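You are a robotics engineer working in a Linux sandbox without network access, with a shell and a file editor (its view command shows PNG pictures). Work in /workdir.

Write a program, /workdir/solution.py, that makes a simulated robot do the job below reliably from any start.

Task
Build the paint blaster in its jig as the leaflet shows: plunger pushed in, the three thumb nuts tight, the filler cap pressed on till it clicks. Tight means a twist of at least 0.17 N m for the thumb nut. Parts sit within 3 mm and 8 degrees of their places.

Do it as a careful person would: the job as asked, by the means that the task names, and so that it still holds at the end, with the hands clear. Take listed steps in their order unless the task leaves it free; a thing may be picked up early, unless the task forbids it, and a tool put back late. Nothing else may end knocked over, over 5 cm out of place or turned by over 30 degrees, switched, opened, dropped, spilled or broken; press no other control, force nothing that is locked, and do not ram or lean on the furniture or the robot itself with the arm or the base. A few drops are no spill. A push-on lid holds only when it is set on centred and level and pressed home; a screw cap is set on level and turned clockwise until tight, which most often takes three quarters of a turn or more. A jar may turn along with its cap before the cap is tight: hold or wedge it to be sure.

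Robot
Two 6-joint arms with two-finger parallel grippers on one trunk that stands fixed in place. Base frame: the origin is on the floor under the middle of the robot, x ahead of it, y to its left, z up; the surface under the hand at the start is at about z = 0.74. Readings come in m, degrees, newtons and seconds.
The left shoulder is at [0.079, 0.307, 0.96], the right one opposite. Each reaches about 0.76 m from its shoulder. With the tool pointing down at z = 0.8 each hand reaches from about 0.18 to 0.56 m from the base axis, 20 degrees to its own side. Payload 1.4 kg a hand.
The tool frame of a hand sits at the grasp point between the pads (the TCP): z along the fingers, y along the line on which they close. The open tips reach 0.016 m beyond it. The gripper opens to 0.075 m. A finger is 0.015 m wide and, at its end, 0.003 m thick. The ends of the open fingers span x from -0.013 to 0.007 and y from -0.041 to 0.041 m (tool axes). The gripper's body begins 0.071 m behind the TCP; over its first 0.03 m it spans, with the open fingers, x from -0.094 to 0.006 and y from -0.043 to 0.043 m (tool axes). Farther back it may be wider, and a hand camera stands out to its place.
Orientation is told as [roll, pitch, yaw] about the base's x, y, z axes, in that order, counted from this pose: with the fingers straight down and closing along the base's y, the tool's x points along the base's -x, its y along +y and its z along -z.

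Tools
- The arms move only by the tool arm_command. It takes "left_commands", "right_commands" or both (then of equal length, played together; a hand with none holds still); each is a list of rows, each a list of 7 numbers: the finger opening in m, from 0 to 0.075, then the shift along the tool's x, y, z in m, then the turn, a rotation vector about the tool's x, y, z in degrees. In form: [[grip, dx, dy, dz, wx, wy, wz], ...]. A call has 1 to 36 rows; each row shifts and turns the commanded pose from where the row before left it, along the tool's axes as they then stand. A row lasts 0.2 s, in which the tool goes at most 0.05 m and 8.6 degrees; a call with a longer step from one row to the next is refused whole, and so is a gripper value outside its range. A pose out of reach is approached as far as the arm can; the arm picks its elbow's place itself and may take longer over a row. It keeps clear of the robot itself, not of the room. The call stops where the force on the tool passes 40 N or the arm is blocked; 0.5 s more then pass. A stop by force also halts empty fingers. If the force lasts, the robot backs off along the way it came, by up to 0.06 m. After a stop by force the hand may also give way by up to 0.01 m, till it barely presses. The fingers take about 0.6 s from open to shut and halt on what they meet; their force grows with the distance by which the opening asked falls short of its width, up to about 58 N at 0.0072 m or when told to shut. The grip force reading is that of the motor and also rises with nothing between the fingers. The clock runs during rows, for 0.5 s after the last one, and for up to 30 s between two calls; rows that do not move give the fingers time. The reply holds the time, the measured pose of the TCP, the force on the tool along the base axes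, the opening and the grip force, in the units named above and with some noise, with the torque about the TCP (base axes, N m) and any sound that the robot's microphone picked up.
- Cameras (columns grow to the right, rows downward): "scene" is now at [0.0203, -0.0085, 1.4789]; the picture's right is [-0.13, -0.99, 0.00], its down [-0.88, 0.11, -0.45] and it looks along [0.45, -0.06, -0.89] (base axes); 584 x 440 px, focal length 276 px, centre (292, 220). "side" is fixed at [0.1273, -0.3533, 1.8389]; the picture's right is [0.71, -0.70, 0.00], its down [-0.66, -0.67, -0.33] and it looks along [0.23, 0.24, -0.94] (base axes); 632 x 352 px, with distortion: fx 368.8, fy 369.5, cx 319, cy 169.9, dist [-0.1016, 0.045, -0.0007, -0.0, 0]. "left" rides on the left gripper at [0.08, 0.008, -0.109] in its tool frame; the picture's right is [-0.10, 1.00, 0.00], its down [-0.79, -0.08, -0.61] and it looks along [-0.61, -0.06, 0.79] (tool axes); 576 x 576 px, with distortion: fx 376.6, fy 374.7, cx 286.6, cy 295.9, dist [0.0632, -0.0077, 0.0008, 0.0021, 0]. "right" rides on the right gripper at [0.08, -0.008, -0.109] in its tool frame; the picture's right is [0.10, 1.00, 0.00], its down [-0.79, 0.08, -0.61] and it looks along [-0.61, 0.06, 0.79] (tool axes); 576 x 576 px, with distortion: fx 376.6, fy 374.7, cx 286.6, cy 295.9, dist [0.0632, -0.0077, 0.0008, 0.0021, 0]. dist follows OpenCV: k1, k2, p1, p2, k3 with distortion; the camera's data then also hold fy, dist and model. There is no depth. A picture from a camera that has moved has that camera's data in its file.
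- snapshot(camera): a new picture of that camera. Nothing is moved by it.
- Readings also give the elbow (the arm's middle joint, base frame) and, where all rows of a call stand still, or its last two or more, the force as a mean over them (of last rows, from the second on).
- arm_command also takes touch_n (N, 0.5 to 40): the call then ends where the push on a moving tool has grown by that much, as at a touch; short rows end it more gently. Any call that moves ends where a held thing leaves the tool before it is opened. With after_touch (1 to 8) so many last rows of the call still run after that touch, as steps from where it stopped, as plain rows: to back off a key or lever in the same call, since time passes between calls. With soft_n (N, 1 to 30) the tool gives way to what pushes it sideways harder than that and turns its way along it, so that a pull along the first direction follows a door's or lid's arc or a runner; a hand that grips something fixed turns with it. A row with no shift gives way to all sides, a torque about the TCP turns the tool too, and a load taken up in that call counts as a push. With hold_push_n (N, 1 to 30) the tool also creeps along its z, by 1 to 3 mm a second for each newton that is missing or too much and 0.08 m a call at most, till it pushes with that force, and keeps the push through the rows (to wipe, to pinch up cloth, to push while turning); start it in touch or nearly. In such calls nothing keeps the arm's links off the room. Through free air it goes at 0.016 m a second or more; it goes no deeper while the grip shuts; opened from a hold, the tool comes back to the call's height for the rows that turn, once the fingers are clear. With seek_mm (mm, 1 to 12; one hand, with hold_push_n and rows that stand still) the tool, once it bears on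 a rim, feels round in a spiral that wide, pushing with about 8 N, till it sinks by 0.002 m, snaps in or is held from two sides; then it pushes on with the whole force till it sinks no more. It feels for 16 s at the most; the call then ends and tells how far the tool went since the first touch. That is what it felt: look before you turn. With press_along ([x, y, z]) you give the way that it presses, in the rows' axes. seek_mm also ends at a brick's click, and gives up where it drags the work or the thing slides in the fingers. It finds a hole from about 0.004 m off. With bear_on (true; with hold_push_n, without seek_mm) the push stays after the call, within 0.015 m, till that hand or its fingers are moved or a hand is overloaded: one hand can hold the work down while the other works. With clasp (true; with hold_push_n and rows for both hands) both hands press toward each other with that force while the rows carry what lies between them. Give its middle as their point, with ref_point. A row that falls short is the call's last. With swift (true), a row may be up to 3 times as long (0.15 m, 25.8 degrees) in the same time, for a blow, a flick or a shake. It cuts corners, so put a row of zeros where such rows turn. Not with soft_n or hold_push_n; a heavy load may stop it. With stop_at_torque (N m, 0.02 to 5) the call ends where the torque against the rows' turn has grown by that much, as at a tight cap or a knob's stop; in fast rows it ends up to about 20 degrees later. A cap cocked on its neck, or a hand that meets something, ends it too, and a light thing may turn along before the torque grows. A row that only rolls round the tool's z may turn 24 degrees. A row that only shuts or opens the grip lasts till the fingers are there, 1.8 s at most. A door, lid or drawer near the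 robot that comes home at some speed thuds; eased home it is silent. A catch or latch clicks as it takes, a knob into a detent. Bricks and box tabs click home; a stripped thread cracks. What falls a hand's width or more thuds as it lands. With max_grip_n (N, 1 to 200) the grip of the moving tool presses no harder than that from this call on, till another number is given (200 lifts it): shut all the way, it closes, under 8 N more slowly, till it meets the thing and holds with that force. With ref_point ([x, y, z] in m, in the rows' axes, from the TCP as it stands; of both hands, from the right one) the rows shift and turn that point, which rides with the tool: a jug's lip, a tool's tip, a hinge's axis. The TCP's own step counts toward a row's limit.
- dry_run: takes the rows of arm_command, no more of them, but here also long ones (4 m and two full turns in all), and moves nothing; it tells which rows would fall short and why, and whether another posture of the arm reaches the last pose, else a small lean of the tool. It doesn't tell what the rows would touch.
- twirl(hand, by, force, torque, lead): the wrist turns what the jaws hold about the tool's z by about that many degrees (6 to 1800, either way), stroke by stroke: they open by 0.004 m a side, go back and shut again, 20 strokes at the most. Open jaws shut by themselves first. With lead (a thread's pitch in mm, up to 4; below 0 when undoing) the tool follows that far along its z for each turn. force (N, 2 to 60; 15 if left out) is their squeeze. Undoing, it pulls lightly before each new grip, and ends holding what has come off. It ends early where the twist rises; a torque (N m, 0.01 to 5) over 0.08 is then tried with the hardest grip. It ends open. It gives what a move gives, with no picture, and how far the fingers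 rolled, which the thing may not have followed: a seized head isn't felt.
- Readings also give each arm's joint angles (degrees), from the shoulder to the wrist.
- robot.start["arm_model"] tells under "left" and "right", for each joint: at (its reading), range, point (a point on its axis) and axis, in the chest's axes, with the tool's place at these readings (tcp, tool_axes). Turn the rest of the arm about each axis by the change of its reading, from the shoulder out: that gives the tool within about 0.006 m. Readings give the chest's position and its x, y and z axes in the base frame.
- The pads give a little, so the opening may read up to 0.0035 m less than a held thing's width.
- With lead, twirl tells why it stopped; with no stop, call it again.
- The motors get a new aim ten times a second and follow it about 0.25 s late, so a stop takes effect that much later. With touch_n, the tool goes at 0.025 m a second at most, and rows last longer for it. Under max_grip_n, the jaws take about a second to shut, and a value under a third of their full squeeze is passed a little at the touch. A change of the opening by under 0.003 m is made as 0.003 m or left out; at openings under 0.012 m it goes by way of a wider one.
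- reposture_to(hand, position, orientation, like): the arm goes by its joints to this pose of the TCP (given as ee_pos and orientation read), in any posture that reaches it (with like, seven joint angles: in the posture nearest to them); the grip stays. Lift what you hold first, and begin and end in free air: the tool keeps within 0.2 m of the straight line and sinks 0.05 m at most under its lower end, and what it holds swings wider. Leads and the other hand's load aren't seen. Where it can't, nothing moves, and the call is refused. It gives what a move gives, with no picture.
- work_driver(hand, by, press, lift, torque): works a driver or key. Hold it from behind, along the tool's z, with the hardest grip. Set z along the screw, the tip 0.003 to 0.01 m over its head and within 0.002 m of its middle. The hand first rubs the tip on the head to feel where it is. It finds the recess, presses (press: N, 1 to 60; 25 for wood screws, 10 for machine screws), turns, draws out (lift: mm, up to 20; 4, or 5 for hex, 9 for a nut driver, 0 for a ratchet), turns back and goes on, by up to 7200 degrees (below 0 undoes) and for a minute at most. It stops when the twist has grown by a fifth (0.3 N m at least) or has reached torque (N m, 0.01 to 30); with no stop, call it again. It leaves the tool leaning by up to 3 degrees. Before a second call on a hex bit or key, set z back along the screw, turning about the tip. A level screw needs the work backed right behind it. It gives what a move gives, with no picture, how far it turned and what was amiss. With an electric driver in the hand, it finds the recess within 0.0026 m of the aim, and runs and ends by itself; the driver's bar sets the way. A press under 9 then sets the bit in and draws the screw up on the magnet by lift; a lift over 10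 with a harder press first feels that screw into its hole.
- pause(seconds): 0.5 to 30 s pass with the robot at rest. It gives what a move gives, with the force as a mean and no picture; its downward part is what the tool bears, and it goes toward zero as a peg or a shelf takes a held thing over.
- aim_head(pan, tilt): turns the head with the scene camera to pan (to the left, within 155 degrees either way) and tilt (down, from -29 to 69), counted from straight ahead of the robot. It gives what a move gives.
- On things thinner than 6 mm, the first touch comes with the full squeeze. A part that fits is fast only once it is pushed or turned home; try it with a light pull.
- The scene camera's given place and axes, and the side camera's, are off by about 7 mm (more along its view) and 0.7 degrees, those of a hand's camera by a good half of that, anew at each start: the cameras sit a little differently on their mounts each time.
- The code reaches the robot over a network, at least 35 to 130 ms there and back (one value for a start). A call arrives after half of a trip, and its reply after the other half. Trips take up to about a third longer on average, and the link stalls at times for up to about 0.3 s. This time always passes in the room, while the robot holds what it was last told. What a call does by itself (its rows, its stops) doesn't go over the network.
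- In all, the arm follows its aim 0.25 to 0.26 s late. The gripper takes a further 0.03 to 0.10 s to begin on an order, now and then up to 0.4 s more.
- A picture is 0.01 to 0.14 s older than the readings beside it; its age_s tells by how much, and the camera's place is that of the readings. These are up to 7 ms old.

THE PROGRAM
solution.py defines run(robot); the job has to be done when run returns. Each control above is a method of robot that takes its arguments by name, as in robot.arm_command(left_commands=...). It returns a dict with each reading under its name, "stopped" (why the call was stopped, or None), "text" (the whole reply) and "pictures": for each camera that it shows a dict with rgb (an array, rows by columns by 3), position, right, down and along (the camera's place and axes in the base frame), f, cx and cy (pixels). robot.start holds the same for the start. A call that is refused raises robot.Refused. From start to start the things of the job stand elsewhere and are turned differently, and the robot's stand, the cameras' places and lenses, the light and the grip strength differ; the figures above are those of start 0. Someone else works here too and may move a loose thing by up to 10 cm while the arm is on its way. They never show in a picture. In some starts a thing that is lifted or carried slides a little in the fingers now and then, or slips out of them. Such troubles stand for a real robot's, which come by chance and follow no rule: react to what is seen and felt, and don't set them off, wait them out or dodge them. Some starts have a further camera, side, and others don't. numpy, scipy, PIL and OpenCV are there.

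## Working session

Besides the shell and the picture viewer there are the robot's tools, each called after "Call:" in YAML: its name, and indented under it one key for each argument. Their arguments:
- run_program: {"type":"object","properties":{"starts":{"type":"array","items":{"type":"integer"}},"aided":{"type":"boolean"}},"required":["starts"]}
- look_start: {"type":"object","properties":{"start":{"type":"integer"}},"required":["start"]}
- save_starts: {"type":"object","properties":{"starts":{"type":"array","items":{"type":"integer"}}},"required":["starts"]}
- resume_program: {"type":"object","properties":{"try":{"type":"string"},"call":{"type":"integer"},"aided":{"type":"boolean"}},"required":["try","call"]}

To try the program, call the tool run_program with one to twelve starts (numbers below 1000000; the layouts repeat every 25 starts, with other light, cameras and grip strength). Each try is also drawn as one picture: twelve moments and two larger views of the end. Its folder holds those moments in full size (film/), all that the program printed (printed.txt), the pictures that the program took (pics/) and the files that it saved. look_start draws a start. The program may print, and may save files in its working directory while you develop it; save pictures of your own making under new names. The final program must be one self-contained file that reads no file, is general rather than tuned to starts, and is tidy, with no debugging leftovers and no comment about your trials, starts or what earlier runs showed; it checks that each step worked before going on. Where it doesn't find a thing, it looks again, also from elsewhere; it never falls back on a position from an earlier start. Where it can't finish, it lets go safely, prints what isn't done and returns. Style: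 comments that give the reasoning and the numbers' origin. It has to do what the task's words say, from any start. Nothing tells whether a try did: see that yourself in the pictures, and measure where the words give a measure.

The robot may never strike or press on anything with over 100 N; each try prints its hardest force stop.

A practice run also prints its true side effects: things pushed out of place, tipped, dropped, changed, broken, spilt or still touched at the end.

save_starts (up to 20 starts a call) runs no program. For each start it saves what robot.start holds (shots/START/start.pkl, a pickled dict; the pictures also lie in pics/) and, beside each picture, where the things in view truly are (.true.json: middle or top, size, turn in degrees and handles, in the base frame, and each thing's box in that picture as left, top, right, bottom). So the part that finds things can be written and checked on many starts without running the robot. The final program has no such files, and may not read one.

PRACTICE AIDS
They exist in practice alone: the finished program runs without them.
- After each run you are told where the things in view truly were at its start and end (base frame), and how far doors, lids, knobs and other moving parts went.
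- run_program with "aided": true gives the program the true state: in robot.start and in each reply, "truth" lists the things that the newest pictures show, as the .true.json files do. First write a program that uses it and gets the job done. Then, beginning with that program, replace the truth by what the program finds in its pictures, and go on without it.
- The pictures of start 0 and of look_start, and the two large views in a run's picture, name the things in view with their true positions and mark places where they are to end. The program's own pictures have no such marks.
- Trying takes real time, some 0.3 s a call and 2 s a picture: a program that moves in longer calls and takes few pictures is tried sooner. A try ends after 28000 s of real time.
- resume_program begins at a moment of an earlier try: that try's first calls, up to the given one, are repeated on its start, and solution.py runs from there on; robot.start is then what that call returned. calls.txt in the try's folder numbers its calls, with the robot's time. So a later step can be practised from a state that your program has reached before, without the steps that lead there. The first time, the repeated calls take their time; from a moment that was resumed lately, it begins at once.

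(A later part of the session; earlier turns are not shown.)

```bash
cd /workdir; cat src/h_handle.py
```

```text
# ---------------------------------------------------------------------------------------------
# Taking and setting down. The arms yield by about 2.5 mm to a newton, so a few mm of overtravel
# are a light touch, and a part finds its way down a lead-in by itself.
# ---------------------------------------------------------------------------------------------
def approach(bench, part, arm, G, opening):
    """Brings the hand just above its pose G in the part's frame, and sees twice where the part is."""
    bench.make_way(arm)
    arm.opening = opening
    bench.travel(arm, shift(z=50) @ part.T @ G)
    for rise, reach in ((22, 12), (0, 4)):
        pic = bench.look(arm)
        # A part in the jig has just been seen from two sides, which is better than one look among the others.
        if not part.seated:
            fit = refit(bench, pic, part, reach)
            say('take', part.kind.name, rise, fit.score, small(inv(part.T) @ blend([fit])))  # dev
            if fit.score < 0.3:
                raise Again(f'the {part.kind.name} is not where it was')
            part.put(blend([fit]))
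            if arm.slack(part.T @ G) < -2.5:
                raise Replan(f'the {part.kind.name} is beyond this grasp')
        if rise:
            arm.move(shift(z=rise) @ part.T @ G)


def touch_down(bench, part, arm, G):
    """A touch on the flat top beside the part tells the hand's height better than the pictures do."""
    goal, fingers = part.T @ G, hand_shape(round(arm.width), 'fingers roots body')
    V = apply(goal, fingers.verts)
    tips = V[V[:, 2] < V[:, 2].min() + 0.5]
    under = floor(np.vstack([tips + d for d in (4 * X, 4 * Y, -4 * X, -4 * Y)]), bench.bodies())
    down = shift(z=under.max() - tips[0, 2]) @ goal
    if np.ptp(under) > 1 or clearance((fingers, shift(z=3) @ down), bench.bodies()) < 2:
        return
    for depth in (6, 13):
        arm.move(shift(z=-depth) @ down, mm=5, free=False)
        # Friction alone holds the hand up to 3 mm above its aim.
        if (miss := arm.tool[2, 3] - down[2, 3]) > 3 - depth:
            break
    # The lowest part is 11 mm high.
    if miss > 9:
        raise Again('the fingers came down on something')
    before = arm.tool
    arm.touched(under.max())
    # The part was seen from the hand, so it shifts with it.
    part.put(shift(*(arm.tool - before)[:3, 3]) @ part.T)


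def come_down(bench, part, arm, G):
    """Lowers the hand to its pose G in the part's frame, and gives that pose in the world."""
    touch_down(bench, part, arm, G)
    goal = part.T @ G
    for _ in range(3):
        arm.move(goal, mm=10)
        say('at', small(inv(goal) @ arm.tool))  # dev
        if abs(arm.tool[2, 3] - goal[2, 3]) < 1.2 and abs((inv(goal) @ arm.tool)[0, 3]) < 2.5:
            break
    if arm.tool[2, 3] > goal[2, 3] + 3.5:
        raise Again(f'the fingers came down on the {part.kind.name}')
    return goal


def take(bench, part, hold):
    """Grips the part. Its pose in the tool frame is kept as arm.held."""
    arm, grasp, kind = hold.arm, hold.grasp, part.kind
    G = inv(part.T) @ hold.T @ grasp.T
    approach(bench, part, arm, G, grasp.opening(hold.spare))
    bench.misses[arm, grasp] += 1
    goal = come_down(bench, part, arm, G)
    if kind is TANK and grasp.width < 20:
        # The filler neck is only 6 mm high, so the tips are set right down on the tank beside it.
        arm.move(grasp.opening(8), shift(z=-4) @ goal, mm=4, free=False)
        say('at', small(inv(goal) @ arm.tool), arm.force)  # dev
    arm.fingers(0, max_grip_n=kind.squeeze)
    say('width', arm.width, grasp.width)  # dev
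    # The opening reads up to 3.5 mm less than the thing is wide.
    if abs(arm.width - grasp.width + 1) > 4:
        raise Again(f'the fingers missed the {kind.name}')
    bench.misses[arm, grasp] -= 1
    # The fingers centre and square the part between them; along the pads it stays where it lay.
    error = untwist(inv(arm.tool) @ goal) * (1, 0, 1, 0.5, 1, 0.5)
    arm.load, arm.grasp, arm.held = part, grasp, twist(error) @ inv(grasp.T)
    part.seated = False


def lift(bench, arm):
    arm.move(shift(z=30) @ arm.tool)
    check_load(bench, arm, fresh=True)


def check_load(bench, arm, fresh=False):
    """Sees how the load lies in the fingers.

    The first view has the plainest background; later ones replace it only if the load has slid,
    and never for the spring, through which the background shows.
    """
    part = arm.load
    if not arm.holding:
        raise Again(f'the {part.kind.name} has slipped out')
    pic = bench.look(arm)
    tool = pic.cam @ inv(arm.seat())
    if fresh or not part.kind.shape.rough:
        frame = flat(*tool[:3, 3], yaw_of(tool @ turn(Z, 90)) + 90)
        others = [pic.hand] + bench.bodies(but=part)
        near, wide = (Fit(pic, part.kind.shape, tool @ arm.held, spread_of((mm, 0.7, mm / 1.5), (0.3, pitch, 1.5)),
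                          reach, others, frame) for mm, pitch, reach in ((1.5, 0.05, 5), (4, 2, 16)))
        say('held', near.score, small(inv(frame) @ blend([near]) @ inv(tool @ arm.held) @ frame), wide.score, small(inv(frame) @ blend([wide]) @ inv(tool @ arm.held) @ frame), arm.width, pic.fixed)  # dev
        fit = wide if wide.score > near.score + 0.1 else near
        T = blend([fit])
        if fit.score > 0.3 and (fresh or fit is wide or gap(T, tool @ arm.held)[0] > 1.5):
            arm.held = inv(tool) @ T
    part.T = tool @ arm.held


def let_go(arm, spare):
    # The strain is taken out of the arm first, or the hand would jump as the fingers open.
    start, width = arm.tool, arm.width
    arm.move(start, free=False)
    for rise in (3, 5, 7, 10, 14):
        arm.fingers(width + spare + 1)
        if arm.width > min(width + 2.5, WIDE - 3):
            break
        # Tips that are stuck in a pocket would lift the shell by it. Shut, they come out with the part.
        say('STUCK', arm.width, width)  # dev
        arm.fingers(0)
        arm.move(shift(z=rise) @ start, free=False)
    arm.load, arm.opening = None, min(width + spare + 1, WIDE)
    arm.move(shift(z=45) @ arm.tool)


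def lay_down(bench, part, hold):
    arm = hold.arm
    bench.travel(arm, shift(z=20) @ hold.T @ inv(arm.held))
    check_load(bench, arm)
    arm.move(hold.T @ inv(arm.held), mm=6, push=-2 * Z)
    say('laid', small(inv(hold.T) @ arm.tool @ arm.held), arm.force)  # dev
    part.level = TABLE
    part.put(arm.tool @ arm.held)
    let_go(arm, hold.spare)


def nudge(bench, part):
    """Slides the part over the table to where it is easier to take."""
    if bench.on_jig(part.kind, part.T):
        raise Again(f'the {part.kind.name} lies on the jig where no hand can take it')
    arm, T, opening, path = plan_nudge(bench, part)
    G = inv(part.T) @ T
    approach(bench, part, arm, G, opening)
    T = come_down(bench, part, arm, G)
    if opening:
        arm.fingers(0, max_grip_n=20)
        if arm.width < 3:
            raise Again(f'the fingers missed the {part.kind.name}')
    arm.move([M @ T for M in path], mm=10, degrees=5, free=False)
    part.T = path[-1] @ part.T
    if opening:
        arm.fingers(max(opening, arm.width + 10))
    arm.move(shift(z=45) @ arm.tool)


def hover(bench, arm, T, rim):
    """Brings the load by sight to 3 mm above the rim that it would land on if it missed T."""
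    bench.travel(arm, shift(z=rim + 25) @ T @ inv(arm.held))
    check_load(bench, arm)
    T = shift(z=rim + 3) @ T
    for _ in range(3):
        arm.move(T @ inv(arm.held), mm=10)
        check_load(bench, arm)
        say('off', small(inv(T) @ arm.load.T))  # dev
        if np.linalg.norm((arm.load.T - T)[:2, 3]) < 2.5:
            break


def offset(arm, T):
    """Where the load is, seen from the pose T."""
    return (inv(T) @ arm.tool @ arm.held)[:3, 3]


def ring(radius, u=X, v=Y):
    """Shifts that go once and a little more round a circle and end at its middle."""
    return [shift(*radius * (u * np.cos(a) + v * np.sin(a))) for a in np.arange(15) * np.pi / 6] + [np.eye(4)]


def feel_in(arm, T, enough, radii=(2, 3.5, 5, 6.5, 8)):
    """Lowers the load to T; where it lands on a rim, it is slid round in widening circles.

    The joints' friction swallows the first 3 mm of a circle. Gives the height that is left.
    """
    radii, goal = list(radii), T @ inv(arm.held)
    while (before := offset(arm, T)[2]) > enough:
        arm.move(shift(z=max(before - 6, -3)) @ goal, mm=2.5, free=False)
        say('down', small(inv(T) @ arm.tool @ arm.held), arm.force)  # dev
        if (height := offset(arm, T)[2]) > max(before - 1.5, enough):
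            if not radii:
                break
            arm.move([shift(z=height - 1) @ S @ goal for S in ring(radii.pop(0))], mm=2.5, push=-1.5 * Z)
            say('ring', radii, small(inv(T) @ arm.tool @ arm.held), arm.force)  # dev
    return offset(arm, T)[2]


# ---------------------------------------------------------------------------------------------
# Fitting. Each routine starts with the part in the hand and ends with the hand clear above it.
# ---------------------------------------------------------------------------------------------
def drop_in(bench, arm, T):
    kind = arm.load.kind
    hover(bench, arm, T, kind.rim)
    # The height is felt to about 1 mm, so in the shallowest pockets the search is kept short.
    height = feel_in(arm, T, min(kind.rim / 2, 2.5), (2, 3.5, 5, 6.5, 8) if kind.rim > 4 else (2, 3.5, 5))
    # What has gone over half way down a pin finds the rest by itself. Beside its pocket, a part sinks, too.
    if height > max(3.5, 0.4 * kind.rim) or np.linalg.norm(offset(arm, T)[:2]) > 8:
        raise Again(f'the {kind.name} does not go down in its place')
    if kind is TRIGGER:
        T = bench.jig @ BLADE.seats[0]
    # A tube that still feels high may have gone in with one end only; a stroke along it lets the other follow.
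    along = T[:3, 0] * (4 if kind in TUBES and height > 1.2 else 1)
    arm.move([shift(z=height - 1) @ S @ T @ inv(arm.held) for S in ring(1.5, along, T[:3, 1])], mm=2.5, push=-3 * Z)
    say('push', small(inv(T) @ arm.tool @ arm.held), arm.force)  # dev
    let_go(arm, 4)


def slide(arm, T):
    """Slides the plunger along the bore to T, 3.5 mm short of where it would bottom. Gives the way that is left.

    The hand aims a little low all the way: a rod that rides high lifts the cylinder out of its pocket.
    """
    lead, radii, low = 0.0, [2, 3.5, 5], shift(z=-2) @ T
    with contextlib.suppress(Again):
        for _ in range(14):
            left = offset(arm, T)[0]
            say('slide', small(inv(T) @ arm.tool @ arm.held), arm.force)  # dev
            if abs(left) < 0.8:
                break
            arm.move(low @ shift(max(left - 14, lead)) @ inv(arm.held), mm=4, free=False)
            now = offset(arm, T)[0]
            if now < 9:
                lead = np.clip(lead - 0.7 * now, -8, 6)
            elif now > max(left - 3, STROKE - 14):
                # The tip has met the cylinder's face beside the bore.
                if not radii:
                    break
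                path = [low @ shift(now - 5) @ S @ inv(arm.held) for S in ring(radii.pop(0), Y, Z)]
                arm.move(path, mm=2.5, free=False)
    arm.load.T, arm.load.seated = T @ shift(offset(arm, T)[0]), True
    return offset(arm, T)[0]


def slide_in(bench, arm, T):
    """The plunger is laid into the muzzle's notch, which guides it into the bore."""
    plunger = arm.load
    hover(bench, arm, T @ shift(STROKE), PLUNGER.rim)
    feel_in(arm, T @ shift(STROKE), 1.5, (2, 3.5))
    if slide(arm, T) > 5 and arm.holding:
        plunger.seated = False
        arm.move(T @ shift(STROKE) @ inv(arm.held), mm=6, free=False)
        raise Again('the plunger does not go in')
    let_go(arm, 10)
    trim(bench, plunger, 1.5)


def screw_on(bench, arm, T):
    """Runs a nut down its stud stroke by stroke and tightens it."""
    def arc(start, end, aside=Z):
        angles = np.linspace(start, end, int(abs(start - end) / 10) + 2)
        return [T @ turn(Z, a) @ shift(*aside) @ inv(arm.held) for a in angles]

    def stroke(*legs, **options):
        """Gives the twist on the nut and where the pads' middle is from it; they roll off it if it stands."""
        with contextlib.suppress(Again):
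            arm.move(*legs, free=False, **options)
        moment = arm.moment + np.cross(arm.tool[:3, 3] - T[:3, 3], arm.force) / 1000
        say('nut', small(inv(T) @ arm.tool @ arm.held), arm.force, moment, arm.width, lead)  # dev
        return moment[2], -(inv(arm.tool @ arm.held) @ T)[:3, 3]

    def regrip(start, end, *more, force):
        """The open hand swings back and shuts again. It aims beside the nut by as much as it used to lag."""
        nonlocal lead
        torque, off = stroke(width + 14, arc(start, end, Z + lead), 0, *more, degrees=24, swift=True, max_grip_n=force)
        if abs(off[0]) < 10:
            lead = np.clip(lead - np.clip(0.5 * (off - Z), -1.5, 1.5), (-5, 0, -3), (5, 0, 1))
        return torque, off[0]

    # The nut drops over the stud's end and meets the thread 9 mm above its seat.
    top = shift(z=9) @ T @ turn(Z, SWING)
    hover(bench, arm, top, NUT.rim - 9)
    if feel_in(arm, top, 2) > 3:
        raise Again('the thumb nut does not go on its stud')
    width, at, lead, free, firm = arm.width, -SWING, np.zeros(3), [], 0
    stroke(arc(SWING, at, 8 * Z), push=-2 * Z)
    # However the nut was held so far, from now on it belongs in the middle of the pads.
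    arm.load, arm.held = None, inv(arm.grasp.T)
    # The 9 mm take some 19 strokes of 120 degrees. They are fast till the nut shows signs of standing.
    for _ in range(21):
        torque, off = regrip(at, SWING, arc(SWING, -SWING), force=30)
        free.append(torque)
        if len(free) > 14 and (torque - np.median(free) > 0.14 or abs(off) > 5):
            break
        if arm.width < width / 2:
            regrip(-SWING, -SWING, force=30)
            if arm.width < width / 2:
                raise Again('the thumb nut has come off its stud')
    # The twist reads true to about 0.05 N m, so it has to read 0.21 three times. The pads slip at
    # about 0.01 N m for each N of grip, which keeps the thread safe. They hold better on some
    # turns of the knurl than on others, so each new grip begins at another angle.
    for k in range(30):
        at, before = SWING - 7.5 * (k % 4), at
        if abs(regrip(before, at, force=min(36 + 2 * k, 56))[1]) > 4:
            continue
        for at in np.arange(at - 15, -SWING - 1, -15):
            torque, off = stroke(arc(at + 15, at))
            firm += torque - np.median(free) > 0.21 and arm.width > width / 2
            if firm == 3:
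                say('TIGHT', len(free), k)  # dev
                return let_go(arm, 14)
            if abs(off[0]) > 6:
                break
    raise Failed('a thumb nut does not get tight')


def press_on(bench, arm, T):
    """Sets the cap on the tank's neck and presses, harder and harder, till the microphone hears it snap."""
    hover(bench, arm, T, CAP.rim)
    height = feel_in(arm, T, 4)
    if height > 5:
        raise Again('the filler cap does not go on')
    arm.heard = ''
    # The pads carry about as much as they grip, and the robot stops a push at 40 N.
    arm.fingers(0, max_grip_n=55)
    for force in (12, 18, 24, 30, 35, 40, 45):
        # The robot may cut a hard push short; what counts is the sound.
        with contextlib.suppress(Again):
            arm.move(shift(z=height) @ T @ inv(arm.held), push=-force * Z)
        say('press', force, small(inv(T) @ arm.tool @ arm.held), arm.force, arm.heard)  # dev
        if 'snap' in arm.heard or 'click' in arm.heard:
            arm.move(T @ inv(arm.held), free=False)
            return let_go(arm, 8)
    raise Again('the filler cap does not click')


# ---------------------------------------------------------------------------------------------
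# Checking what has been fitted.
# ---------------------------------------------------------------------------------------------
def presence(bench, pic, part):
    """The share of the part's pixels whose hue is nearer to its own than to that of what lies behind it."""
    px = pic.pixels(apply(part.T, part.kind.shape.skin))
    px = px[pic.inside(px)][:2000]
    if not len(px):
        return 0.0
    bodies = [(shape, inv(pic.cam) @ T) for shape, T in [part.body, pic.hand] + bench.bodies(but=part)]
    here, gone = (tones(0.6 * PAINT_RGB[cast(some, pic.rays(px))[2]])[:, 1:] for some in (bodies, bodies[1:]))
    seen, change = tones(sample(pic.layer(0.6), px[None])[0])[:, 1:], here - gone
    telling = np.linalg.norm(change, axis=1) > 0.3
    return (((seen - (here + gone) / 2) * change).sum(1)[telling] > 0).sum() / (telling.sum() + 1)


def from_side(bench, part, shape, pivot, spread):
    """The twist about that point by which a seated part is seen to have moved, looking across the blaster.

    Glare shifts an edge by a mm in one view, and the other way in a view 25 degrees round.
    """
    frame, seen = part.T @ shift(*pivot), []
    arm = bench.nearest(frame[:3, 3])
    for angle in np.array([0, 25, -25]) - arm.bearing(frame[:3, 3]):
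        if len(seen) < 2 and (pic := bench.visit(arm, frame[:3, 3], 200, angle)):
            fit = Fit(pic, shape, part.T, spread, 16, [pic.hand] + bench.bodies(but=part), frame)
            say('SIDE', part.kind.name, fit.score, small(inv(frame) @ fit.T @ inv(part.T) @ frame), small(inv(bench.jig @ part.kind.seats[0]) @ part.T), pic.fixed)  # dev
            if fit.score > 0.2:
                seen.append(untwist(inv(frame) @ fit.T @ inv(part.T) @ frame))
    if not seen:
        raise Again(f'the {part.kind.name} is not to be seen in its place')
    return np.mean(seen, axis=0)


def misplaced(bench, arm, part, limit):
    """Where the seated part is seen, if its views agree that it is that many mm or 6 degrees off; else None."""
    kind, T, seen = part.kind, part.T, []
    middle = T @ shift(*kind.shape.middle)
    for angle in (0, 50, -50):
        pic = bench.visit(arm, middle[:3, 3], 200, angle) if angle else bench.look(arm)
        if not pic:
            continue
        fit = Fit(pic, kind.shape, T, spread_of((3, 3, 0.3), (2, 2, 4)), 11, [pic.hand] + bench.bodies(but=part), middle)
        off = untwist(inv(middle) @ fit.T @ inv(T) @ middle)
        say('RESULT', kind.name, fit.score, presence(bench, pic, part), off * (1, 1, 1, 57.3, 57.3, 57.3), pic.fixed)  # dev
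        # An empty pocket has much the same outline as its part, and scores up to 0.4.
        if presence(bench, pic, part) > 0.5 or fit.score > 0.5:
            # A trigger that is merely turned on its pin is put right later.
            seen.append([*off[:2], 0 if kind is TRIGGER else np.degrees(off[5])])
            x, y, turned = np.mean(seen, axis=0)
            if np.hypot(x, y) < limit and abs(turned) < 6:
                break
    if not seen or np.hypot(x, y) > 6:
        raise Again(f'the {kind.name} is not in its place')
    # The hand that held a tube sees it end on, where one that lies on the rim and nearer looks just the same.
    if kind in TUBES:
        x = from_side(bench, part, kind.shape, kind.shape.middle, spread_of((4, 0.5, 0.3), (0.3, 0.3, 0.5)))[0]
    return None if np.hypot(x, y) < limit and abs(turned) < 6 else middle @ flat(x, y, 0, turned) @ inv(middle) @ T


def retaking(bench, part, seen, seat):
    """The holds with which a part in the jig is taken where it was seen and brought to its seat, or two None."""
    seatings = holds(bench, part, seat, seated=True)
    return straight(holds(bench, part, seen, among=list(seatings)), seatings)[1:]


def set_right(bench, arm, part):
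    """Takes a seated part again and sets it in anew, twice at the most, while it is seen out of place."""
    # The spring's outline is vague by 3 mm.
    T, limit = part.T, 4.5 if part.kind is SPRING else 2.6
    for more in (0, 0.4, 1.2):
        if (seen := misplaced(bench, arm, part, limit + more)) is None:
            return True
        first, end = retaking(bench, part, seen, T)
        if more > 1 or not first:
            return False
        say('REDO', part.kind.name, first.arm.name, first.grasp.lean, first.grasp.width, first.spare)  # dev
        arm, part.T = first.arm, seen
        take(bench, part, first)
        lift(bench, arm)
        drop_in(bench, arm, end.T)
        part.T, part.seated = T, True


def trim(bench, part, limit):
    """Slides the plunger or swings the trigger to its seat, thrice at the most, while it is seen that far off.

    The limit is in mm for the one and in degrees for the other.
    """
    seat = bench.jig @ part.kind.seats[0]
    for more in (1, 1.15, 1.3, 1.5):
        if part.kind is PLUNGER:
            # It also rolls onto a flat of its 12-sided rod.
            part.T = part.T @ shift(from_side(bench, part, KNOB, PLUNGER.patch, spread_of((4, 0.5, 0.3), (8, 0.3, 0.5)))[0])
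        else:
            part.T = part.T @ pose(rot(Z * from_side(bench, part, BLADE.shape, (0, 0, 0), spread_of(0.3, (0.3, 0.3, 6)))[5]))
        if max(gap(seat, part.T)) < limit * more:
            return True
        hold, _ = retaking(bench, part, part.T, seat)
        if more == 1.5 or not hold:
            return False
        arm = hold.arm
        say('REDO', part.kind.name, arm.name, hold.grasp.lean, hold.spare)  # dev
        with contextlib.suppress(Again):
            take(bench, part, hold)
            if part.kind is PLUNGER:
                slide(arm, seat)
            else:
                arm.move(seat @ inv(arm.held), mm=3, degrees=3, free=False)
                part.T = seat
        part.seated = True
        let_go(arm, max(hold.grasp.opening(min(hold.spare, 10)) - arm.width, 3))


def set_in(bench, part, hold):
    """Fits the part that the hand holds, and checks it. Nut and cap tell by feel and sound."""
    special = {PLUNGER: slide_in, NUT: screw_on, CAP: press_on}.get(part.kind)
    part.level = None
    (special or drop_in)(bench, hold.arm, hold.T)
    if not part.seated:
        part.T, part.seated = hold.T, True
    if not special and not set_right(bench, hold.arm, part):
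        print(f'The {part.kind.name} may not sit quite right.')
    if part.kind is COVER:
        bench.landmark = SHUT
    if part.kind is TRIGGER:
        part.kind = BLADE
```

```bash
cd /workdir; cat src/f_find.py; cat dev/build.py dev/x_full.py
```

```text
# ---------------------------------------------------------------------------------------------
# Finding the loose parts. Patches in the picture only suggest them: the table bears splashes of
# the same paints, so the outline has to fit as well, and in every picture that shows the place.
# ---------------------------------------------------------------------------------------------
def backdrop(bench, pic, astray):
    """Gives a function that masks the pixels in which nothing is known but table, wood or teal, as named.

    The jig counts only when something has gone astray.
    """
    px = np.stack(np.meshgrid(*[np.arange(2, n, 4) for n in pic.size]), -1)
    P = pic.on_level(px, TABLE)
    place = apply(inv(bench.jig), P)[:, :2]
    # Beyond 600 mm a pixel is too coarse for the small parts.
    near = ((place > TOP[0] - 25) & (place < TOP[1])).all(1) & (np.linalg.norm(P - pic.cam[:3, 3], axis=1) < 600)
    known = bench.stands + [pic.hand, *bench.furniture] + [p.body for p in bench.parts if p.score > 0.55 and not p.seated]
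    _, _, seen, who = cast([(shape, inv(pic.cam) @ T) for shape, T in known], pic.rays(px)[near])
    paint = np.full(len(P), -1)
    paint[near] = np.where((who != 0) | astray, seen, -1)
    paint = cv2.resize(paint.reshape(px.shape[:2]).astype(np.int16), pic.size.tolist(), interpolation=cv2.INTER_NEAREST)
    return lambda *names: cv2.erode(np.isin(paint, [PAINT_INDEX[n] for n in names]).astype(np.uint8), disc(9)) > 0


def suggestions(bench, pic, kinds, astray):
    """(kind, where the middle of its painted portion may be) for each patch of a fitting hue and size."""
    before = backdrop(bench, pic, astray)
    table = before('table')
    if table.sum() < 2000:
        return
    # On the table, grey parts show by their sharp edges alone; shadows are softer than 3.5% a pixel.
    tone = tones(pic.layer(0.9))
    sharp = np.hypot(*np.gradient(tone[..., 0])) > 0.035
    gaudy = np.linalg.norm(tone[..., 1:] - np.median(tone[table][:, 1:], axis=0), axis=2) > 0.25
    grey = sharp & before('table', 'wood') & (cv2.dilate(gaudy.astype(np.uint8), disc(7)) == 0)
    grey = (grey | (before('wood', 'teal') & ~gaudy)).astype(np.uint8)
    grey = patches(cv2.morphologyEx(cv2.morphologyEx(grey, cv2.MORPH_CLOSE, disc(11)), cv2.MORPH_OPEN, disc(5)))
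    for kind in kinds:
        for px in grey if kind.paint in ('white', 'metal', 'black') else patches(
                hued(pic, kind.paint, table) & before(*{'table', 'wood', 'teal'} - {kind.paint})):
            z = TABLE + REST_TOP + kind.patch[2]
            for _ in range(2):
                z = np.median(floor(pic.on_level(px, z), bench.stands)) + kind.patch[2]
            (x, y), sides, _ = cv2.minAreaRect(pic.on_level(px, z)[:, :2].astype(np.float32))
            if 0.6 * kind.size[0] < max(sides) < 1.35 * np.linalg.norm(kind.size) + 14 and min(sides) > 0.4 * kind.size[1]:
                yield kind, np.array([x, y, z])


def refit(bench, pic, part, reach=7.0):
    """The part fitted anew within `reach` mm of where it is believed to be.

    Even on a known level its height is left free, as the camera's own may be off by 2 mm.
    """
    spread = spread_of((6, 6, 3), (12, 5, 8)) if part.level is None else spread_of((6, 6, 2), (0.5, 0.5, 8))
    return Fit(pic, part.kind.shape, part.T, spread, reach * pic.scale(part.middle), [pic.hand] + bench.bodies(but=part),
               part.T @ shift(*part.kind.shape.middle), most=300)


def seek_out(bench, pic, kind, p):
    """The best fit of that kind of part with its painted portion near p."""
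    turns, fits = np.arange(0, kind.period or 1, 4 if kind is COVER else 7.5), []
    # Near the jig or the rest, it may also be propped up on them.
    around = p + kind.size[0] * 2 * np.array([(np.cos(a), np.sin(a), 0) for a in range(44)]) * np.linspace(0, 1, 44)[:, None]
    propped = floor(p[None], [(JIG, bench.jig)])[0] > TABLE + 1 or (kind is PLUNGER and bench.on_rest(around))
    for T, level in [(pose(kind.lies[:3, :3], p), True), (shift(*p + 2 * Z), False)][:1 + propped]:
        fits += search(pic, kind.shape, T @ shift(*-kind.patch), 7 + 0.12 * kind.size[0], turns, [pic.hand] + bench.stands,
                       4, kind.patch, level)
    return max(fits, key=lambda f: f.score, default=None)


def at_leaflet(bench, p):
    """Whether p is within 18 mm of the leaflet's foot, where its edge and its print pass for parts."""
    return (np.abs(apply(inv(bench.leaflet[1]), p)[:2]) < (18, 210)).all()


def overlap(a, b):
    return (REST not in (a.kind, b.kind) or a.kind is b.kind) and min(clearance(a.body, [b.body]), clearance(b.body, [a.body])) < -2


def bore_sign(bench, pic, part):
    """1 if the picture shows a bore at the cylinder's +x end or a shut -x end, -1 if the reverse, else 0."""
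    fit = refit(bench, pic, part, 5)
    sight = unit(apply(inv(fit.T), pic.cam[:3, 3]) - CYLINDER.shape.middle)
    end, a = np.sign(sight[0]), np.arange(12) * np.pi / 6
    P = apply(fit.T, [np.c_[np.full(12, 40 * end), r * np.cos(a), 14 + r * np.sin(a)] for r in (2.5, 9.5)])
    px, hiding = pic.pixels(P), [(s, inv(pic.cam) @ T) for s, T in [pic.hand] + bench.bodies(but=part)]
    # An end shows well enough when it is seen at 25 degrees or more.
    if fit.score < 0.35 or abs(sight[0]) < 0.42 or not pic.inside(px).all():
        return 0
    if (cast(hiding, pic.rays(px))[0] < apply(inv(pic.cam), P)[..., 2].ravel()).any():
        return 0
    middle, rim = np.median(tones(sample(pic.layer(0.6), px))[..., 0], axis=1)
    say('bore', pic.call, round(fit.score, 2), round(sight[0], 2), round(pic.scale(part.middle), 2), round(rim - middle, 2))  # dev
    # The bore is at least a third darker than the face round it.
    return end if rim - middle > 0.22 else -end


def find_bore(bench, part, pics):
    """Turns the cylinder's pose so that +x is its open end, and takes more pictures if need be."""
    sign = sum(bore_sign(bench, pic, part) for pic in pics if pic.inside(pic.pixels(part.middle)))
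    arm = bench.nearest(part.middle)
    for angle in (0, 180, 25, 205):
        angle = wrap(yaw_of(part.T) + angle - arm.bearing(part.middle))
        if abs(sign) < 2 and abs(angle) < 110 and (pic := bench.visit(arm, part.middle, 240, angle, (30, 45, 15, 0))):
            sign += bore_sign(bench, pic, part)
    say('BORE', sign)  # dev
    part.T = part.T @ turn(Z, 180 * (sign < 0))


def weigh(bench, pics, part):
    """Gives the part a score from the five nearest views of it; they also tell its height and tilt, if need be."""
    views = [pic for pic in pics if pic.inside(pic.pixels(part.middle)) and 0.6 < pic.scale(part.middle) < 6]
    views = sorted(views, key=lambda pic: -pic.scale(part.middle))[:5]
    for reach in (9, 6, 5) if part.level is None else (5,):
        fits = [fit for fit in (refit(bench, pic, part, reach) for pic in views) if fit.clear > 0.7]
        if not fits:
            return
        if part.level is None:
            part.put(blend([fit for fit in fits if fit.score >= 0.7 * max(f.score for f in fits)], 1.5))
    # Near views count most. A little weight on zero favours what is seen more than once.
    weights = np.array([fit.length for fit in fits]) + 1
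    part.score = weights @ [fit.score for fit in fits] / (weights.sum() + 0.1 * weights.max())
    # What was twice tried for in vain at one place is likely no part at all.
    vain = sum(d.kind is part.kind and np.linalg.norm(d.middle - part.middle) < 12 for d in bench.doubted)
    part.score *= 0.8 ** max(vain - 1, 0)


def find_parts(bench, pics, wanted, least=0.28, lost=None):
    """Adds to the bench's parts the best-founded ones of the wanted kinds. Gives the kinds that are still missing."""
    tried, found = [], []
    hints = [(pic, *hint) for pic in pics for hint in suggestions(bench, pic, dict.fromkeys(wanted), bool(bench.doubted))]
    if lost:
        hints += [(pic, lost.kind, apply(lost.T, lost.kind.patch)) for pic in pics]
    for pic, kind, p in sorted(hints, key=lambda h: -h[0].scale(h[2])):
        known = any(f.kind.paint == kind.paint and f.score > 0.55 and f.kind.shape.depth_of(apply(inv(f.T), [p]))[0] > -6
                    for f in found + bench.parts)
        if known or sum(k is kind and np.linalg.norm(p - q) < 12 for k, q in tried) >= 3:
            continue
        tried.append((kind, p))
        fit = seek_out(bench, pic, kind, p)
        if fit and fit.score > 0.3 and fit.clear > 0.6 and not at_leaflet(bench, apply(fit.T, kind.shape.middle)):
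            found.append(Part(kind, blend([fit]), bench.level(kind, fit.T)))
            weigh(bench, pics, found[-1])
    wanted = list(wanted)
    for part in sorted(found, key=lambda f: -f.merit):
        # Two things can't be in one place; the better-founded one stays.
        rivals = [p for p in bench.parts if overlap(part, p)]
        # The barrel's outline is the plainest, and many an edge fits half of it.
        sure = part.score > least + 0.1 * (part.kind is BARREL)
        if sure and part.kind in wanted and all(not p.seated and p.merit < part.merit for p in rivals):
            bench.parts = [p for p in bench.parts if p not in rivals] + [part]
            wanted.remove(part.kind)
            if part.kind is CYLINDER:
                find_bore(bench, part, pics)
    bench.rivals = found  # dev
    say('FOUND', [(p.kind.name, p.middle.round().tolist(), round(p.score, 2), p in bench.parts) for p in found], 'MISSING', [k.name for k in wanted])  # dev
    return wanted


def coverage(bench, pic, cam):
    """How well a picture like that one, if taken from cam, shows a part on each 25 mm square of the table."""
    grid = np.stack(np.meshgrid(np.arange(TOP[0, 0], TOP[1, 0], 25), np.arange(TOP[0, 1], 340, 25), -BOARD), -1)
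    P = apply(inv(cam) @ bench.jig, grid.reshape(-1, 3))
    hiding = [(shape, inv(cam) @ T) for shape, T in bench.furniture] + [(pic.hand[0], inv(pic.cam) @ pic.hand[1])]
    free = (P[:, 2] > 100) & pic.inside(pic.project(P)) & (cast(hiding, P / np.maximum(P[:, 2:], 1))[0] > P[:, 2])
    free = cv2.erode(free.reshape(grid.shape[:2]).astype(np.uint8), np.ones((3, 3))).ravel()
    # Parts stand apart from their neighbours when seen from 40 degrees above, and merge with them at 22.
    sight = apply(cam, P) - cam[:3, 3]
    steep = np.interp(np.degrees(np.arcsin(-unit(sight)[:, 2])), (22, 40), (0, 1))
    # No hand gets farther than 720 mm from its foot.
    far = np.min([np.linalg.norm((apply(cam, P) - arm.foot)[:, :2], axis=1) for arm in bench.arms], axis=0)
    return free * steep * np.interp(np.linalg.norm(P, axis=1), (360, 620), (1, 0)) * (far < 720)


def survey(bench, wanted, turned=0):
    """Looks over the whole table, with the hands turned a little as told. Gives the kinds that are still missing."""
    pics, views = [], []
    for arm in bench.arms:
        # Four views of the jig calibrate the arm.
        visits = (bench.visit(arm, apply(bench.jig, (105, 0, 0)), distance, angle + turned)
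                  for distance, angle in ((400, 0), (280, 70), (280, -70), (260, 0)))
        pics += [pic for pic in visits if pic] or [bench.look(arm)]
        for swing, out, z, yaw, lean in itertools.product(range(-45, 76, 20), (240, 320, 400, 460), (880, 940, 1000),
                                                          range(-90, 91, 45), (-20, 0, 20)):
            T = tool_at(arm.facing(swing * arm.side, out, z)[:3, 3], swing * arm.side + yaw + turned, lean)
            if bench.aloft(arm, T):
                views.append((arm, T, coverage(bench, pics[-1], T @ arm.seat())))
    # Each further view is the one that adds most; a second sight of a square counts a fifth of the first.
    seen, chosen = sum(coverage(bench, pic, pic.cam) for pic in pics), []
    for _ in range(14):
        chosen.append(min(views, key=lambda view: (0.2 ** (seen + view[2])).sum()))
        seen = seen + chosen[-1][2]
        views = [view for view in views if np.any(np.array(gap(view[1], chosen[-1][1])) > (90, 15))]
    chosen.sort(key=lambda view: (view[0].side, view[0].side * view[0].bearing(view[1][:3, 3])))
    pics += [pic for arm, T, _ in chosen if (pic := bench.look_from(arm, T))]
    # The rest comes first, since other things may lie on it.
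    if not bench.loose(REST):
        find_parts(bench, pics, [REST], 0.45)
    return find_parts(bench, pics, wanted)


def locate(bench, kind, lost):
    """Finds one more part of that kind: round the place where the lost one was, if any, else anywhere."""
    if lost in bench.parts:
        bench.parts.remove(lost)
        bench.doubted.append(lost)
    if lost:
        pics, near = [], np.r_[lost.middle[:2], TABLE]
        for distance, angle in ((330, 0), (260, 60), (260, -60), (430, 20)):
            if pic := bench.visit(bench.nearest(near), near, distance, angle):
                pics.append(pic)
                if len(pics) > 1 and not find_parts(bench, pics, [kind], 0.42 if len(pics) < 4 else 0.34, lost):
                    return
    for turned in (15, -15):
        if not survey(bench, [kind], turned):
            return
    raise Failed(f'the {kind.name} is nowhere to be seen')
"""build.py [final] | build.py x_file.py [run tag]  (the state kept under that tag in that run is embedded)"""
import glob,sys,re,pickle,base64
src=[open(f).read().rstrip('\n') for f in sorted(glob.glob('/workdir/src/*.py'))]
if sys.argv[1:]==['final']: src=[re.sub(r'(?m)^.*# dev\n?','',s).rstrip('\n') for s in src]
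else:
    src+=[open('/workdir/dev/'+f).read() for f in ('hooks.py',sys.argv[1])]
    S={}
    for a in sys.argv[2:]:
        run,tag=a.split(':'); run=glob.glob(f'/workdir/runs/{run}*')[0]
        l=[l for l in pickle.load(open(f'{run}/log.pkl','rb')) if l[2]=='state' and str(l[3])==tag][0]
        print('resume',run.split('/')[-1],'call',l[1]); S[a]=(l[1],l[3],l[4])
    if S: src.append(f"STATE=_pk.loads(_b64.b64decode({base64.b64encode(pickle.dumps(S))!r}))")
open('/workdir/solution.py','w').write('\n\n\n'.join(src)+'\n')
_run=run
def run(robot):
    robot=Log(robot)
    try: _run(robot)
    finally: save()
LIMITS=(1.0,2.5)
```

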